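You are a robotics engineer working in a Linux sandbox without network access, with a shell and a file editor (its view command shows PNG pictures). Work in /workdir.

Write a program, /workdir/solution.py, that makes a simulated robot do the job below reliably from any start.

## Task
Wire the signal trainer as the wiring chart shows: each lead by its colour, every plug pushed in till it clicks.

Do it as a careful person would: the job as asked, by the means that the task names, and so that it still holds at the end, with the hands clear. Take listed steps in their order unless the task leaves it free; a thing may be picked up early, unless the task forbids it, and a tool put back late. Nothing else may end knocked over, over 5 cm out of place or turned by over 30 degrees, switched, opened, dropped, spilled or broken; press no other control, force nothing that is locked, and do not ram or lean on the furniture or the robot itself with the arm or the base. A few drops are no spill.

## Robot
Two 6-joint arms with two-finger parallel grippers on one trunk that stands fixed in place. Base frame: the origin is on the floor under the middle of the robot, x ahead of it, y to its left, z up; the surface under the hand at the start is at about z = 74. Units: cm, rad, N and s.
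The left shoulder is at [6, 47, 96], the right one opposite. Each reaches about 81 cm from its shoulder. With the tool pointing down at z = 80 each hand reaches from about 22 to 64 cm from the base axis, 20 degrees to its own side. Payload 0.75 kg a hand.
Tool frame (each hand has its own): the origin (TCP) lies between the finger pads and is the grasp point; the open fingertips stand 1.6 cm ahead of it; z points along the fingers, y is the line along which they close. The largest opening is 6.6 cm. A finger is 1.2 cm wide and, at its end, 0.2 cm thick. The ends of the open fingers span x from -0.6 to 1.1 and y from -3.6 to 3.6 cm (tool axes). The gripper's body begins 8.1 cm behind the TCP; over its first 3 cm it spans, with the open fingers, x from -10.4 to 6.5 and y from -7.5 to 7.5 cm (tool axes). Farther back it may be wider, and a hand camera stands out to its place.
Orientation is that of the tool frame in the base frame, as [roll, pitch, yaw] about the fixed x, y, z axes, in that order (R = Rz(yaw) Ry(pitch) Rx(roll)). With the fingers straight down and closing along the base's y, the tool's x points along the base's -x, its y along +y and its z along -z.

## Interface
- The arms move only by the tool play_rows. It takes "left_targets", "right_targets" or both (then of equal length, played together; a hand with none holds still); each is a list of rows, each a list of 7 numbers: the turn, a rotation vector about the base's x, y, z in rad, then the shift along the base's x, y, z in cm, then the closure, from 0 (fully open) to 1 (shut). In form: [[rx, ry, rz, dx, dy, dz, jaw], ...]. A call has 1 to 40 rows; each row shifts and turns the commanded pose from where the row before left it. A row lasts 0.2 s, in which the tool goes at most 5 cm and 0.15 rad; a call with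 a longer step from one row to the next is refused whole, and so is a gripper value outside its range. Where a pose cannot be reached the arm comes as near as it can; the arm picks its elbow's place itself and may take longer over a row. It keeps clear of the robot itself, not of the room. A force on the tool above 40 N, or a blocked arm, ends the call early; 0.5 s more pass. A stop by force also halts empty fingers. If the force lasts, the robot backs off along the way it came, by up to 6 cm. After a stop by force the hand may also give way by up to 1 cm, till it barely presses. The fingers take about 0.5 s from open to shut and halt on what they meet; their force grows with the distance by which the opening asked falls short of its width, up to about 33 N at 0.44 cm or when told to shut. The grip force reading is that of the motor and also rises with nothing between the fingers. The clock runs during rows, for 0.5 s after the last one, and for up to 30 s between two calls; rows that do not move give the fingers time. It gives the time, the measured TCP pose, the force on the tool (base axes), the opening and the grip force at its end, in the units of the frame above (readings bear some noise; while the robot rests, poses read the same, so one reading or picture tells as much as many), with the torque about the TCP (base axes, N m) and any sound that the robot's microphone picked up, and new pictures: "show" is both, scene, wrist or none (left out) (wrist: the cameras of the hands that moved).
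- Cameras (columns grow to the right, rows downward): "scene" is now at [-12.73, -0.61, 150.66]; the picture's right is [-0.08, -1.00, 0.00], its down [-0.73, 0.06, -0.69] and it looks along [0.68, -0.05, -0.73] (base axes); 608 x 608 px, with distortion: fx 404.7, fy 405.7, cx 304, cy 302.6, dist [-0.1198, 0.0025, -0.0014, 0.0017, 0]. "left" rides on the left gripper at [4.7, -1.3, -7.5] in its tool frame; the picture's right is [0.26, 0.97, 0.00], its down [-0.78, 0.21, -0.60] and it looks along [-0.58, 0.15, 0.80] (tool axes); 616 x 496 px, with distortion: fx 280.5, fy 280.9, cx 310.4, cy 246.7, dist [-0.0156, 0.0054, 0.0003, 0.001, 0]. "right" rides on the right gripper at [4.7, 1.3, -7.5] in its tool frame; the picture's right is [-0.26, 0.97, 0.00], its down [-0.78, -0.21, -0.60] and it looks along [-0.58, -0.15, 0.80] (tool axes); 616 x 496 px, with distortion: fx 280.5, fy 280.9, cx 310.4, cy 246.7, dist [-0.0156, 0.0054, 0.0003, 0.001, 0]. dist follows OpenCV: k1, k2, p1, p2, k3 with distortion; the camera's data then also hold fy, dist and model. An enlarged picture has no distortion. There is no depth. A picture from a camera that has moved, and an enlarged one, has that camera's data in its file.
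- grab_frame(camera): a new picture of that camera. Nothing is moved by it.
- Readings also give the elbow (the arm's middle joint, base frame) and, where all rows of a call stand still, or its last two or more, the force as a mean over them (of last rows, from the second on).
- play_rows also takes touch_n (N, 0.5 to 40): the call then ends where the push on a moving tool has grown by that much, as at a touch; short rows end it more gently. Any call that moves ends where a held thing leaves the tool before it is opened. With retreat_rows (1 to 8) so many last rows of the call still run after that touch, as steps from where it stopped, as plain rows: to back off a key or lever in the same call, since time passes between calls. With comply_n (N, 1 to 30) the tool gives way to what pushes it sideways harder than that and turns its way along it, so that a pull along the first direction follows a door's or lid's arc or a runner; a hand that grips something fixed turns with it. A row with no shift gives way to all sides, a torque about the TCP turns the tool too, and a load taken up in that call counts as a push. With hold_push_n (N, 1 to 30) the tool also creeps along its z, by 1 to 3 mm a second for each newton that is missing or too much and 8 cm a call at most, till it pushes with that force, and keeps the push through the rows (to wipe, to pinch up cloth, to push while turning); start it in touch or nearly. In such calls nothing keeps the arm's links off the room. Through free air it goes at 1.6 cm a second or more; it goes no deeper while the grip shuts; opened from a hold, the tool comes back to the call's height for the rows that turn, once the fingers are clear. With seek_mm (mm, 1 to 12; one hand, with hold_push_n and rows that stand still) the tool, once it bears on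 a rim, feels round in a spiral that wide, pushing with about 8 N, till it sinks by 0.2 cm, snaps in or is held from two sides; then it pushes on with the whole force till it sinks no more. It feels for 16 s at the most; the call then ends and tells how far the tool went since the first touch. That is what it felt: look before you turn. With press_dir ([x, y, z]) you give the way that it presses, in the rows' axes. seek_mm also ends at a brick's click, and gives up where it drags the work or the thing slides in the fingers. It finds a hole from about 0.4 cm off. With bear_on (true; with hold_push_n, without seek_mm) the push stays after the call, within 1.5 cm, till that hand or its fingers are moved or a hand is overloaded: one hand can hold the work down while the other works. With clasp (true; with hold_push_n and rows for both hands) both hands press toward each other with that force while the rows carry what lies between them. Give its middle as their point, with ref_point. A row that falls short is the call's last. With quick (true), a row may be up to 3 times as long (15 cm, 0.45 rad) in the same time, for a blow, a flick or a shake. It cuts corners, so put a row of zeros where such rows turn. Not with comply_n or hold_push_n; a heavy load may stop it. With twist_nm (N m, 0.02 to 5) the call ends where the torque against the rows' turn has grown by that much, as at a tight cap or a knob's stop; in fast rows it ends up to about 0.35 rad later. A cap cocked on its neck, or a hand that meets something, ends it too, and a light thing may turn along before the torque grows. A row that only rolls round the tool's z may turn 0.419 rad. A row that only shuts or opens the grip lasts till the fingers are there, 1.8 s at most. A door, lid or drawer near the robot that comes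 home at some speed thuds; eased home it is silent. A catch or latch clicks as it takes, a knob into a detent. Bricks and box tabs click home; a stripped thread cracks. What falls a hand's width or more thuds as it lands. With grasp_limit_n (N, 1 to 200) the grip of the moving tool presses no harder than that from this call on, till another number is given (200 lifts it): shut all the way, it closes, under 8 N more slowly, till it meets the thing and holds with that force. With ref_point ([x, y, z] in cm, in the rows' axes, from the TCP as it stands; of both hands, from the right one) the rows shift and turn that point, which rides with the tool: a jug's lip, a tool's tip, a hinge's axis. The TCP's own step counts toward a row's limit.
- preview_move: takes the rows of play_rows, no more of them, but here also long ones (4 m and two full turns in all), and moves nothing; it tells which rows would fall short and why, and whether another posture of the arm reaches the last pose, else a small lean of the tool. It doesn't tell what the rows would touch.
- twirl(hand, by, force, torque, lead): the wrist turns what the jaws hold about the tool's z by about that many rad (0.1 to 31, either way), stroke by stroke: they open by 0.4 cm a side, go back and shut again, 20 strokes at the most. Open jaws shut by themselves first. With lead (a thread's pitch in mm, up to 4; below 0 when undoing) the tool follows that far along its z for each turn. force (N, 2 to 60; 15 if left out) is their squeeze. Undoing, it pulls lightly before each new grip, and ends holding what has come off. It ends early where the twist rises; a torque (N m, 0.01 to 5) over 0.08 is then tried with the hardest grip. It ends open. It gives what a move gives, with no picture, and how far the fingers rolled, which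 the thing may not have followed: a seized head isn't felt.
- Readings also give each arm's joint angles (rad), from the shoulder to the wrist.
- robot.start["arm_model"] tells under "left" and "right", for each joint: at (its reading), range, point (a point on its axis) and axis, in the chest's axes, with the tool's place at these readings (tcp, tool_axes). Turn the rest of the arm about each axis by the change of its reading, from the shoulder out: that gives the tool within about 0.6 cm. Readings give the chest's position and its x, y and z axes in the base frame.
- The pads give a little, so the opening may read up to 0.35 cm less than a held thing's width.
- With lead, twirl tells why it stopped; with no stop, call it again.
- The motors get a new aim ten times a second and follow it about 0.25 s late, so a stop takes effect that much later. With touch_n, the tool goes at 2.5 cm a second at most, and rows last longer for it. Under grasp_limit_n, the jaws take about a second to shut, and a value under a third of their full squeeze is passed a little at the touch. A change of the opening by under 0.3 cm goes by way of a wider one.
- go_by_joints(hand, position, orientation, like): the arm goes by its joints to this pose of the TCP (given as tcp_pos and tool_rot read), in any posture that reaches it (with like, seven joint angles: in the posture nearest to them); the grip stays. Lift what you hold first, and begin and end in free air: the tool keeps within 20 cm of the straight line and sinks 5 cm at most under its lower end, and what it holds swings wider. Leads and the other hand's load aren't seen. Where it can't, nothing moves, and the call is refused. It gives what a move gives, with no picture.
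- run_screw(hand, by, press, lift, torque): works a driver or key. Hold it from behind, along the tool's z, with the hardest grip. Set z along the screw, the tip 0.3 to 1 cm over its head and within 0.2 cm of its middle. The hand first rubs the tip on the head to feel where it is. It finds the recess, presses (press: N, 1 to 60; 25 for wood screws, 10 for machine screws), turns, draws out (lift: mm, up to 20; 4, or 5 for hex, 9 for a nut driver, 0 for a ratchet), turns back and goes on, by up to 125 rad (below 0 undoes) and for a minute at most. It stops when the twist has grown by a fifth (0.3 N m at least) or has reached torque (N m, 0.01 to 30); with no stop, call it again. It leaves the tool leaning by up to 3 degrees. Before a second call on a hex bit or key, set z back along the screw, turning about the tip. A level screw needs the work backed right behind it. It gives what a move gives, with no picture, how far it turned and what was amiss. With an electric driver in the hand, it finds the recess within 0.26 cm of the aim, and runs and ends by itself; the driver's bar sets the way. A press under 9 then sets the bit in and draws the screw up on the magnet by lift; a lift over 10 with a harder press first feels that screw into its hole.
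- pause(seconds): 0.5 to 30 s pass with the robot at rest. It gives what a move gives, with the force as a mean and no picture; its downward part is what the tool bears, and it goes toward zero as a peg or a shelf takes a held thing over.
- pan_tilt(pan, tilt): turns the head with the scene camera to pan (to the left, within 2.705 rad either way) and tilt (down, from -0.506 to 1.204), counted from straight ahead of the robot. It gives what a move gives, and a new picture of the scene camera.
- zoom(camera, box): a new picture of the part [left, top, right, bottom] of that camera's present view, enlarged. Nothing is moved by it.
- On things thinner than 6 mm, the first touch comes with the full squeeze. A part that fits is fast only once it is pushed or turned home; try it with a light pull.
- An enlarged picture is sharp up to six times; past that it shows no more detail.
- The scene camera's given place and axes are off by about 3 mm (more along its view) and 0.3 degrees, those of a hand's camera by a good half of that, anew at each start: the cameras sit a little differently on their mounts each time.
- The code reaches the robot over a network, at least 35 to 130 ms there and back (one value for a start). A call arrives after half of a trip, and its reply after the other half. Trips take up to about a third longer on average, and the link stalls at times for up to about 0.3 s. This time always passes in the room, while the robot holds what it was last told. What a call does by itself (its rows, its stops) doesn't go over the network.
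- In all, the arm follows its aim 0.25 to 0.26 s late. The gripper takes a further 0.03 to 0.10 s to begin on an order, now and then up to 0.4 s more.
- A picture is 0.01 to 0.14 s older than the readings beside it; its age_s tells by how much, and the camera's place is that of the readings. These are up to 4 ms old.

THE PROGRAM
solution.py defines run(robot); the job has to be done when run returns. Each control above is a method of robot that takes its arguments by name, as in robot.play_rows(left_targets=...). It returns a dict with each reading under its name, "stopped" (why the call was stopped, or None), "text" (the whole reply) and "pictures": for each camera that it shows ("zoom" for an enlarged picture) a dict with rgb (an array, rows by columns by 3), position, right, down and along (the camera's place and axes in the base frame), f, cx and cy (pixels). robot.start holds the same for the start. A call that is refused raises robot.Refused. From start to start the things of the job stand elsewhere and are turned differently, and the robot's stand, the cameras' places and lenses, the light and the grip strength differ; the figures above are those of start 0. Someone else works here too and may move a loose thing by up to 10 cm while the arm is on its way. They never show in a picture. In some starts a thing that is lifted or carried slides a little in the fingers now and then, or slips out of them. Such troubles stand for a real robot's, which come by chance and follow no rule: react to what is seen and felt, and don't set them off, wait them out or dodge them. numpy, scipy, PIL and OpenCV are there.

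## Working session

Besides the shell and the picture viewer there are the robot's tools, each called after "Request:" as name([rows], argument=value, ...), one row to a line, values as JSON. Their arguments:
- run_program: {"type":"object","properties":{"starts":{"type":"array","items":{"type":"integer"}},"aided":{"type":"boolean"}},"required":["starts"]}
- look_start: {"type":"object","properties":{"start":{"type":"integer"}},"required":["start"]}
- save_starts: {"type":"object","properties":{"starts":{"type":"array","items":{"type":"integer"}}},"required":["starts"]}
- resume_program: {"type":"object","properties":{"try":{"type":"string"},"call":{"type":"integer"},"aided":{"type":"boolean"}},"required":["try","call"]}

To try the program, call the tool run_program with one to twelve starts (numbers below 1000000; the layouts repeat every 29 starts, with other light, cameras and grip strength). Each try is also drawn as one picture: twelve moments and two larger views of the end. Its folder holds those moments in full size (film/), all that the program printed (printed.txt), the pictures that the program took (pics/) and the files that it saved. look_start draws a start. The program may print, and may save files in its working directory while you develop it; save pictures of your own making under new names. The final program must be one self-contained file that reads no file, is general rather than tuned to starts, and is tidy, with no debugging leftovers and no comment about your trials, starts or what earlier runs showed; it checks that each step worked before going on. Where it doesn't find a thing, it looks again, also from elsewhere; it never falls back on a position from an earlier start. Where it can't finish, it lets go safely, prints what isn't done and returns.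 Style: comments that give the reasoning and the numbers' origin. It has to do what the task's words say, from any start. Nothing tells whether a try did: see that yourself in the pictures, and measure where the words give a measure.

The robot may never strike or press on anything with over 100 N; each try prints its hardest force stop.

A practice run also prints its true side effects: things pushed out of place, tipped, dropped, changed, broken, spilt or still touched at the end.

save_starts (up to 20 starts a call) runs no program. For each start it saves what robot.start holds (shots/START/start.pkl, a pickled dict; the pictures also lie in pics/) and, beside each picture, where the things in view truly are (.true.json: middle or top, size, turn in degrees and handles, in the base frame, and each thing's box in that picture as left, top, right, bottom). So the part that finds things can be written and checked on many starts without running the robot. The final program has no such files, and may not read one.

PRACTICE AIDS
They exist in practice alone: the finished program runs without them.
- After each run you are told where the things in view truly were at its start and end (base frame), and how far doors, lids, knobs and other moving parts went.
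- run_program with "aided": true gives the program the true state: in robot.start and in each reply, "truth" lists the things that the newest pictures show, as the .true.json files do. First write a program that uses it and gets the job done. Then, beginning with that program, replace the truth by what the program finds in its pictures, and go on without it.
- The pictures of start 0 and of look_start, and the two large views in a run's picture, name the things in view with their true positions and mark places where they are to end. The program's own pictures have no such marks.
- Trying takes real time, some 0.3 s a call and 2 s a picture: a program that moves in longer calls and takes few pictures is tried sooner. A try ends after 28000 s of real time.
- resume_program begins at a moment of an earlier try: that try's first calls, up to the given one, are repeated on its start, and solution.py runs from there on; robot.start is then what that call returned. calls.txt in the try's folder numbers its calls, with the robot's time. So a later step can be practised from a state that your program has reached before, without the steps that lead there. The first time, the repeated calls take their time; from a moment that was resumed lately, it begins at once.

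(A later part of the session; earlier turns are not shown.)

Request:
run_program(starts=[0,1,4,16], aided=true)

```text
start 0: the program ran to its end; ended at 7 s after 9 calls; force stops 0; side effects: none; picture: runs/010_start0/film.png
truly, at the start (base frame, cm): yellow lead middle [25.0, 0.9, 74.3]; yellow plug middle [22.6, 22.8, 74.6], turned -44.0 degrees; yellow plug middle [27.0, -21.0, 74.6], turned -46.0 degrees; black lead middle [41.3, 6.7, 74.3]; black plug middle [39.9, 28.5, 74.6], turned -33.0 degrees; black plug middle [39.4, -15.3, 74.6], turned -46.0 degrees; red lead middle [35.7, -9.4, 74.3]; red plug middle [35.5, 12.6, 74.6], turned -93.0 degrees; red plug middle [35.6, -31.4, 74.6], turned -51.0 degrees; green lead middle [46.6, -12.0, 74.3]; green plug middle [45.0, 9.6, 74.6], turned -81.0 degrees; green plug middle [44.3, -33.8, 74.6], turned -79.0 degrees; blue lead middle [48.7, -4.8, 74.4]; blue plug middle [52.3, 15.7, 74.6], turned -155.0 degrees; blue plug middle [42.6, -25.2, 74.6], turned -172.0 degrees; flat card box lid flap middle [40.5, 37.2, 74.1], turned to 0.0 degrees (shut 90.0, open 0.0)
truly, at the end (base frame, cm): yellow lead middle [25.0, 0.9, 74.3]; yellow plug middle [22.6, 22.8, 74.6], turned -44.0 degrees; yellow plug middle [27.0, -21.0, 74.6], turned -46.0 degrees; black lead middle [41.3, 6.7, 74.3]; black plug middle [39.9, 28.5, 74.6], turned -33.0 degrees; black plug middle [39.4, -15.3, 74.6], turned -46.0 degrees; red lead middle [35.7, -9.4, 74.3]; red plug middle [35.5, 12.6, 74.6], turned -93.0 degrees; red plug middle [35.6, -31.4, 74.6], turned -51.0 degrees; green lead middle [46.6, -12.0, 74.3]; green plug middle [45.0, 9.6, 74.6], turned -81.0 degrees; green plug middle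 [44.3, -33.8, 74.6], turned -79.0 degrees; blue lead middle [48.7, -4.8, 74.4]; blue plug middle [52.3, 15.7, 74.6], turned -155.0 degrees; blue plug middle [42.6, -25.2, 74.6], turned -172.0 degrees; solenoid coil middle [37.7, -44.8, 76.1], turned -93.0 degrees
truly, parts that move: flat card box lid flap turns from 90 (shut) to 0 (open) degrees: 0 at the start, 0 to 0 on the way, 0 at the end; flat card box right lid wing turns from 90 (shut) to 0 (open) degrees: 0 at the start, 0 to 0 on the way, 0 at the end
), 'yellow': (np.int64(2), np.int64(3)), 'green': (np.int64(6), np.int64(10)), 'black': (np.int64(8), np.int64(9))} [ 27.2   21.    14.75   8.35   3.8   -0.7   -5.55 -10.05 -14.55 -21.   -27.25]
[9] red 0.93 [35.12 12.25 74.65] 90.0 0 (np.float64(0.56), 'left', array([1.  , 0.49, 0.17, 0.  ]), np.float64(-0.17))
[9] red 0.93 [35.12 12.25 74.65] 90.0 4 (np.float64(1.24), 'left', array([1.  , 0.49, 0.17, 0.  ]), np.float64(0.44))
[9] red 0.92 [ 35.38 -31.25  74.65] -90.0 0 None
[9] red 0.92 [ 35.38 -31.25  74.65] -90.0 4 (np.float64(0.8), 'right', array([1.  , 0.49, 0.  , 0.  ]), np.float64(-0.35))
[9] yellow 0.88 [ 26.88 -20.88  74.65] -80.0 2 None
[9] yellow 0.88 [ 26.88 -20.88  74.65] -80.0 3 (np.float64(1.69), 'right', array([1.  , 0.49, 0.17, 0.  ]), np.float64(-0.52))
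[9] yellow 0.86 [22.5  22.5  74.65] 90.0 2 (np.float64(2.68), 'left', array([ 1.  ,  0.49, -0.35,  0.  ]), np.float64(0.09))
[9] yellow 0.86 [22.5  22.5  74.65] 90.0 3 (np.float64(3.01), 'left', array([ 1.  ,  0.49, -0.35,  0.  ]), np.float64(0.26))
[9] green 0.92 [44.75  9.25 74.65] 100.0 6 None
[9] green 0.92 [44.75  9.25 74.65] 100.0 10 None
[9] green 0.9 [ 44.   -33.5   74.65] -100.0 6 (np.float64(0.08), 'right', array([1.  , 0.49, 0.  , 0.  ]), np.float64(-0.09))
[9] green 0.9 [ 44.   -33.5   74.65] -100.0 10 (np.float64(0.58), 'right', array([1.  , 0.49, 0.  , 0.  ]), np.float64(0.26))
[9] blue 0.89 [ 42.38 -25.12  74.65] -90.0 1 None
[9] blue 0.89 [ 42.38 -25.12  74.65] -90.0 5 (np.float64(0.34), 'right', array([1.  , 0.49, 0.  , 0.  ]), np.float64(-0.26))
[9] blue 0.87 [52.   15.5  74.65] 100.0 1 None
[9] blue 0.87 [52.   15.5  74.65] 100.0 5 None
Traceback (most recent call last):
  File "solution.py", line 1165, in main
    go(robot)
    ~~^^^^^^^
  File "solution.py", line 1183, in go
    for sc, p in bench.plugs(c)[:2]:
                 ~~~~~~~~~~~^^^
  File "solution.py", line 376, in plugs
    if all(np.linalg.norm(pose.p - other.p) > 1.3 and abs(other.into(pose.p)[1]) + max(
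       ~~~^^^^^^^^^^^^^^^^^^^^^^^^^^^^^^^^^^^^^^^^^^^^^^^^^^^^^^^^^^^^^^^^^^^^^^^^^^^^^
  File "solution.py", line 376, in <genexpr>
    if all(np.linalg.norm(pose.p - other.p) > 1.3 and abs(other.into(pose.p)[1]) + max(
                          ^^^^^^
AttributeError: 'NoneType' object has no attribute 'p'








































end

start 1: the program ran to its end; ended at 78 s after 54 calls; force stops 0; side effects: none; picture: runs/010_start1/film.png
truly, at the start (base frame, cm): yellow lead middle [25.7, -2.5, 74.3]; yellow plug middle [27.6, 19.5, 74.6], turned -55.0 degrees; yellow plug middle [23.5, -24.3, 74.6], turned -57.0 degrees; black lead middle [37.1, -6.7, 74.3]; black plug middle [31.6, 14.4, 74.6], turned -37.0 degrees; black plug middle [40.2, -28.4, 74.6], turned -55.0 degrees; red lead middle [35.9, -5.6, 74.4]; red plug middle [36.2, 15.9, 74.6], turned 29.0 degrees; red plug middle [33.5, -27.2, 74.6], turned -147.0 degrees; green lead middle [45.8, 10.1, 74.3]; green plug middle [47.1, 32.1, 74.6], turned -61.0 degrees; green plug middle [44.2, -11.8, 74.6], turned -57.0 degrees; blue lead middle [50.2, -7.4, 74.3]; blue plug middle [50.6, 14.6, 74.6], turned -51.0 degrees; blue plug middle [51.6, -29.3, 74.6], turned -56.0 degrees; flat card box lid flap middle [40.5, 42.2, 74.1], turned to 0.0 degrees (shut 90.0, open 0.0)
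truly, at the end (base frame, cm): yellow lead middle [34.6, 3.4, 74.4]; yellow plug middle [49.8, 19.0, 74.6], turned -68.0 degrees; yellow plug middle [25.3, -15.8, 74.6], turned -171.0 degrees; black lead middle [37.2, -6.7, 74.3]; black plug middle [31.6, 14.5, 74.6], turned -36.0 degrees; black plug middle [40.2, -28.4, 74.6], turned -54.0 degrees; red lead middle [35.9, -5.6, 74.4]; red plug middle [36.2, 15.9, 74.6], turned 91.0 degrees; red plug middle [33.5, -27.2, 74.6], turned -150.0 degrees; green lead middle [45.8, 10.1, 74.3]; green plug middle [47.1, 32.1, 74.6], turned -52.0 degrees; green plug middle [44.2, -11.8, 74.6], turned -57.0 degrees; blue lead middle [50.2, -7.4, 74.3]; blue plug middle [50.5, 14.7, 74.6], turned 177.0 degrees; blue plug middle [51.6, -29.3, 74.6], turned -56.0 degrees; solenoid coil middle [37.7, -39.8, 76.1], turned -93.0 degrees
truly, parts that move: flat card box lid flap turns from 90 (shut) to 0 (open) degrees: 0 at the start, 0 to 0 on the way, 0 at the end; flat card box right lid wing turns from 90 (shut) to 0 (open) degrees: 0 at the start, 0 to 0 on the way, 0 at the end
]), np.float64(0.26))
[9] green 0.9 [47.38 32.12 74.65] 90.0 6 (np.float64(1.59), 'left', array([1.  , 0.49, 0.  , 0.  ]), np.float64(0.52))
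[9] green 0.9 [47.38 32.12 74.65] 90.0 10 None
[9] blue 0.93 [51.   14.62 74.65] 80.0 1 (np.float64(1.85), 'left', array([1.  , 0.49, 0.35, 0.  ]), np.float64(-0.17))
[9] blue 0.93 [51.   14.62 74.65] 80.0 5 (np.float64(2.56), 'left', array([1.  , 0.49, 0.35, 0.  ]), np.float64(0.44))
[9] blue 0.91 [ 52.   -29.    74.65] -80.0 1 None
[9] blue 0.91 [ 52.   -29.    74.65] -80.0 5 (np.float64(1.94), 'right', array([ 1.  ,  0.49, -0.35,  0.  ]), np.float64(-0.44))
[9] black 0.68 [ 40.5  -28.25  74.65] -90.0 8 (np.float64(0.01), 'right', array([1.  , 0.49, 0.  , 0.  ]), np.float64(0.0))
[9] black 0.68 [ 40.5  -28.25  74.65] -90.0 9 (np.float64(0.09), 'right', array([1.  , 0.49, 0.  , 0.  ]), np.float64(0.17))
[9] black 0.66 [31.88 14.38 74.65] 100.0 8 None
[9] black 0.66 [31.88 14.38 74.65] 100.0 9 None
[9] DO yellow 2 left -0.09
[9]   travel left [29.47 18.5  84.57] [-5.6]
[11]   seen 0.86 [-0.23  0.59  0.    0.    0.    0.17]
[11]   hover fit [27.27 19.39 74.38] [ 0.6  0.4 86.7] 0.97
[13]   refit [-0.02 -0.06  0.29 -0.75  0.49 -0.17] [-0.2  0.9 86.6] 0.98
[16]   refit [ 0.01 -0.03  0.09 -1.25 -0.06 -0.08] [-1.5  0.8 86.5] 0.84
[16]   grasp miss [ 0.07 -0.03 -0.15]
[17]   gripped 1.17
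[18]   travel left [47.84 15.92 84.46] [-3.37]
[20]   socket [-0.52  0.23 -0.43 -0.    0.45  2.13]
[22]   refit [ 0.03  0.13  0.09  0.26 -0.66  1.02] [ 5.7 -0.7  2.4] 0.56
[23]   disc [ 0.05  0.15  0.22 -0.01  0.02  0.15] [0.  0.5 2.3] 1.0
[25]   disc [-0.11 -0.1  -0.02 -0.01  0.1   0.01] [-0.   0.6  2.3] 1.0
[25]   tip [-0.64 -0.21  0.29] [ 4.3 -0.7  0.4]
[27]   disc [-0.04  0.    0.01  0.   -0.   -0.03] [-0.   0.6  2.3] 1.0
[27]   tip [-0.49 -0.    0.1 ] [4.5 0.  0.1]
[29]   disc [ 0.03 -0.   -0.02 -0.   -0.04  0.02] [-0.   0.5  2.3] 1.0
[29]   tip [-0.51  0.19 -0.11] [5.1 0.  0.2]
[30] push 0 [-0.27 -0.01  0.05] [-9.6, 7.6, 2.5] []
[32] push 1 [-0.15 -0.02  0.08] [-8.9, 8.4, 3.0] []
[34] push 2 [-0.13 -0.1  -0.08] [-13.1, 8.8, 4.3] []
[36] push 3 [-0.11 -0.22 -0.23] [-14.9, 9.9, 3.6] []
[38] push 4 [-0.11 -0.32 -0.37] [-17.8, 10.7, 5.5] []
[40] push 5 [-0.14 -0.6  -0.62] [-20.4, 11.9, 4.7] []
[42] push 6 [-0.13 -0.75 -0.78] [-22.6, 12.8, 5.9] []
[44] push 7 [-0.11 -0.91 -0.92] [-24.7, 14.6, 5.9] []
[46] push 8 [-0.12 -1.08 -1.04] [-26.8, 13.6, 6.6] []
[51]   travel left [ 30.  42. 100.] [-3.75]








































end

start 4: the program ran to its end; ended at 8 s after 9 calls; force stops 0; side effects: none; picture: runs/010_start4/film.png
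truly, at the start (base frame, cm): yellow lead middle [24.3, 6.7, 74.3]; yellow plug middle [22.4, 28.6, 74.6], turned -45.0 degrees; yellow plug middle [25.9, -15.2, 74.6], turned -48.0 degrees; black lead middle [29.8, -2.5, 74.3]; black plug middle [31.6, 19.4, 74.6], turned -68.0 degrees; black plug middle [27.8, -24.4, 74.6], turned -65.0 degrees; red lead middle [46.9, -3.2, 74.3]; red plug middle [44.9, 18.6, 74.6], turned 160.0 degrees; red plug middle [48.2, -25.1, 74.6], turned -52.0 degrees; green lead middle [47.2, 11.9, 74.4]; green plug middle [52.8, 33.1, 74.6], turned -170.0 degrees; green plug middle [42.2, -9.3, 74.6], turned -8.0 degrees; blue lead middle [47.4, 17.3, 74.5]; blue plug middle [49.2, 39.0, 74.6], turned -168.0 degrees; blue plug middle [48.8, -4.7, 74.6], turned -39.0 degrees; solenoid coil middle [37.7, -34.8, 76.1], turned -93.0 degrees
truly, at the end (base frame, cm): yellow lead middle [24.3, 6.7, 74.3]; yellow plug middle [22.4, 28.6, 74.6], turned -45.0 degrees; yellow plug middle [25.9, -15.2, 74.6], turned -48.0 degrees; black lead middle [29.8, -2.5, 74.3]; black plug middle [31.6, 19.4, 74.6], turned -68.0 degrees; black plug middle [27.8, -24.4, 74.6], turned -65.0 degrees; red lead middle [46.9, -3.2, 74.3]; red plug middle [44.9, 18.6, 74.6], turned 160.0 degrees; red plug middle [48.2, -25.1, 74.6], turned -52.0 degrees; green lead middle [47.2, 11.9, 74.4]; green plug middle [52.8, 33.1, 74.6], turned -170.0 degrees; green plug middle [42.2, -9.3, 74.6], turned -8.0 degrees; blue lead middle [47.4, 17.3, 74.5]; blue plug middle [49.2, 39.0, 74.6], turned -168.0 degrees; blue plug middle [48.8, -4.7, 74.6], turned -39.0 degrees; silencer middle [32.0, -50.5, 77.4], turned 90.0 degrees
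truly, parts that move: flat card box lid flap turns from 90 (shut) to 0 (open) degrees: 0 at the start, 0 to 0 on the way, 0 at the end
False None [ 27.25  21.    14.8    8.4    3.85  -0.7   -5.5  -10.05 -14.55 -21.   -27.25]
Traceback (most recent call last):
  File "solution.py", line 1165, in main
    go(robot)
    ~~^^^^^^^
  File "solution.py", line 1184, in go
    for k in job.wiring[c]:
             ~~~~~~~~~~^^^
TypeError: 'NoneType' object is not subscriptable








































end

start 16: the program ran to its end; ended at 78 s after 54 calls; force stops 0; side effects: none; picture: runs/010_start16/film.png
truly, at the start (base frame, cm): yellow lead middle [27.4, -24.1, 74.3]; yellow plug middle [26.5, -2.1, 74.6], turned -48.0 degrees; yellow plug middle [28.0, -46.0, 74.6], turned -50.0 degrees; black lead middle [39.4, -18.4, 74.4]; black plug middle [31.2, 1.6, 74.6], turned -21.0 degrees; black plug middle [43.4, -39.9, 74.6], turned -33.0 degrees; red lead middle [35.1, -13.1, 74.3]; red plug middle [35.5, 8.7, 74.6], turned -87.0 degrees; red plug middle [33.6, -34.9, 74.6], turned -65.0 degrees; green lead middle [46.6, 0.6, 74.3]; green plug middle [40.4, 21.7, 74.6], turned -47.0 degrees; green plug middle [52.5, -20.6, 74.6], turned -44.0 degrees; blue lead middle [48.3, -19.3, 74.3]; blue plug middle [45.2, 2.5, 74.6], turned -55.0 degrees; blue plug middle [51.0, -41.1, 74.6], turned -59.0 degrees; solenoid coil middle [37.7, -49.8, 76.1], turned -93.0 degrees
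truly, at the end (base frame, cm): yellow lead middle [27.4, -24.1, 74.3]; yellow plug middle [26.5, -2.1, 74.6], turned -48.0 degrees; yellow plug middle [28.0, -46.0, 74.6], turned -50.0 degrees; black lead middle [38.0, -18.5, 74.4]; black plug middle [30.5, 2.2, 74.7], turned -74.0 degrees; black plug middle [43.4, -39.9, 74.6], turned 20.0 degrees; red lead middle [37.9, -6.0, 74.4]; red plug middle [35.7, 10.3, 74.6], turned -20.0 degrees; red plug middle [51.2, -2.8, 74.7], turned 39.0 degrees; green lead middle [46.6, 0.6, 74.3]; green plug middle [40.4, 21.7, 74.6], turned -39.0 degrees; green plug middle [52.5, -20.6, 74.6], turned -41.0 degrees; blue lead middle [48.3, -19.3, 74.3]; blue plug middle [45.2, 2.5, 74.6], turned 92.0 degrees; blue plug middle [51.0, -41.1, 74.6], turned -58.0 degrees; flat card box right lid wing middle [29.8, 41.7, 74.1], turned to 0.0 degrees (shut 90.0, open 0.0)
truly, parts that move: flat card box right lid wing turns from 90 (shut) to 0 (open) degrees: 0 at the start, 0 to 0 on the way, 0 at the end
  ,  0.49, -0.35, -0.6 ]), np.float64(0.35))
[9] green 0.88 [40.   20.88 74.65] 110.0 6 None
[9] green 0.88 [40.   20.88 74.65] 110.0 10 None
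[9] blue 0.94 [ 50.75 -41.62  74.65] -80.0 1 None
[9] blue 0.94 [ 50.75 -41.62  74.65] -80.0 5 (np.float64(1.38), 'right', array([ 1.  ,  0.49, -0.35,  0.  ]), np.float64(-0.09))
[9] blue 0.81 [45.    1.75 74.65] 100.0 1 None
[9] blue 0.81 [45.    1.75 74.65] 100.0 5 None
[9] black 0.69 [30.88  1.   74.65] 120.0 8 (np.float64(2.13), 'right', array([1.  , 0.49, 0.35, 0.  ]), np.float64(0.17))
[9] black 0.69 [30.88  1.   74.65] 120.0 9 (np.float64(2.44), 'right', array([1.  , 0.49, 0.35, 0.  ]), np.float64(0.26))
[9] black 0.65 [ 43.25 -40.38  74.65] -80.0 8 (np.float64(0.22), 'right', array([1.  , 0.49, 0.  , 0.  ]), np.float64(0.17))
[9] black 0.65 [ 43.25 -40.38  74.65] -80.0 9 (np.float64(0.53), 'right', array([1.  , 0.49, 0.  , 0.  ]), np.float64(0.26))
[9] DO red 4 right -0.17
[9]   travel right [ 33.5  -34.54  84.49] [-6.25]
[11]   seen 0.9 [-0.12 -0.88  0.    0.    0.   -0.17]
[11]   hover fit [ 32.67 -35.12  74.46] [ -0.6  -0.2 -97.5] 0.92
[13]   refit [ 0.19  0.26  0.09 -1.06  0.66 -0.25] [ -1.6   0.4 -97.7] 0.9
[16]   refit [ 0.01  0.1   0.07  0.78 -0.62 -0.05] [ -0.9  -0.2 -97.8] 0.72
[16]   grasp miss [ 0.04  0.04 -0.12]
[17]   gripped 1.21
[18]   travel right [47.2  -5.95 84.19] [-5.57]
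[20]   socket [ 0.34 -1.09 -1.2   0.    3.04 -4.42]
[22]   refit [ 0.    0.02 -0.01  2.49 -0.18 -0.14] [12.3  2.6 -4.5] 0.58
[23]   disc [ 0.27 -0.05  0.46 -0.    0.11 -0.45] [-0.1  3.2 -4.8] 0.95
[25]   disc [-0.17  0.12  0.    0.    0.06  0.18] [-0.1  3.2 -4.6] 0.97
[25]   tip [-1.1   0.01 -0.01] [10.2  0.1  0.1]
[27]   disc [-0.01  0.04  0.03  0.   -0.    0.03] [-0.1  3.2 -4.6] 0.95
[27]   tip [-0.69 -0.06 -0.07] [10.1 -0.  -0. ]
[29]   disc [-0.03  0.05 -0.   -0.    0.01  0.  ] [-0.1  3.2 -4.6] 0.87
[29]   tip [-0.32 -0.08  0.01] [ 9.9 -0.2 -0.3]
[30] push 0 [-0.18  0.06 -0.08] [-11.1, -11.5, 2.6] []
[32] push 1 [-0.15  0.22 -0.23] [-12.4, -11.4, 3.4] []
[34] push 2 [-0.17  0.5  -0.37] [-14.9, -13.3, 3.5] []
[36] push 3 [-0.16  0.62 -0.46] [-16.2, -13.3, 4.0] []
[38] push 4 [-0.18  0.86 -0.57] [-16.3, -12.7, 4.1] []
[40] push 5 [-0.18  1.06 -0.67] [-19.2, -15.3, 4.3] []
[42] push 6 [-0.19  1.34 -0.81] [-21.1, -15.6, 4.4] []
[44] push 7 [-0.21  1.51 -0.89] [-22.4, -16.6, 5.1] []
[46] push 8 [-0.21  1.73 -1.01] [-24.3, -16.3, 5.4] []
[51]   travel right [ 30. -42. 100.] [-2.1]








































end
```

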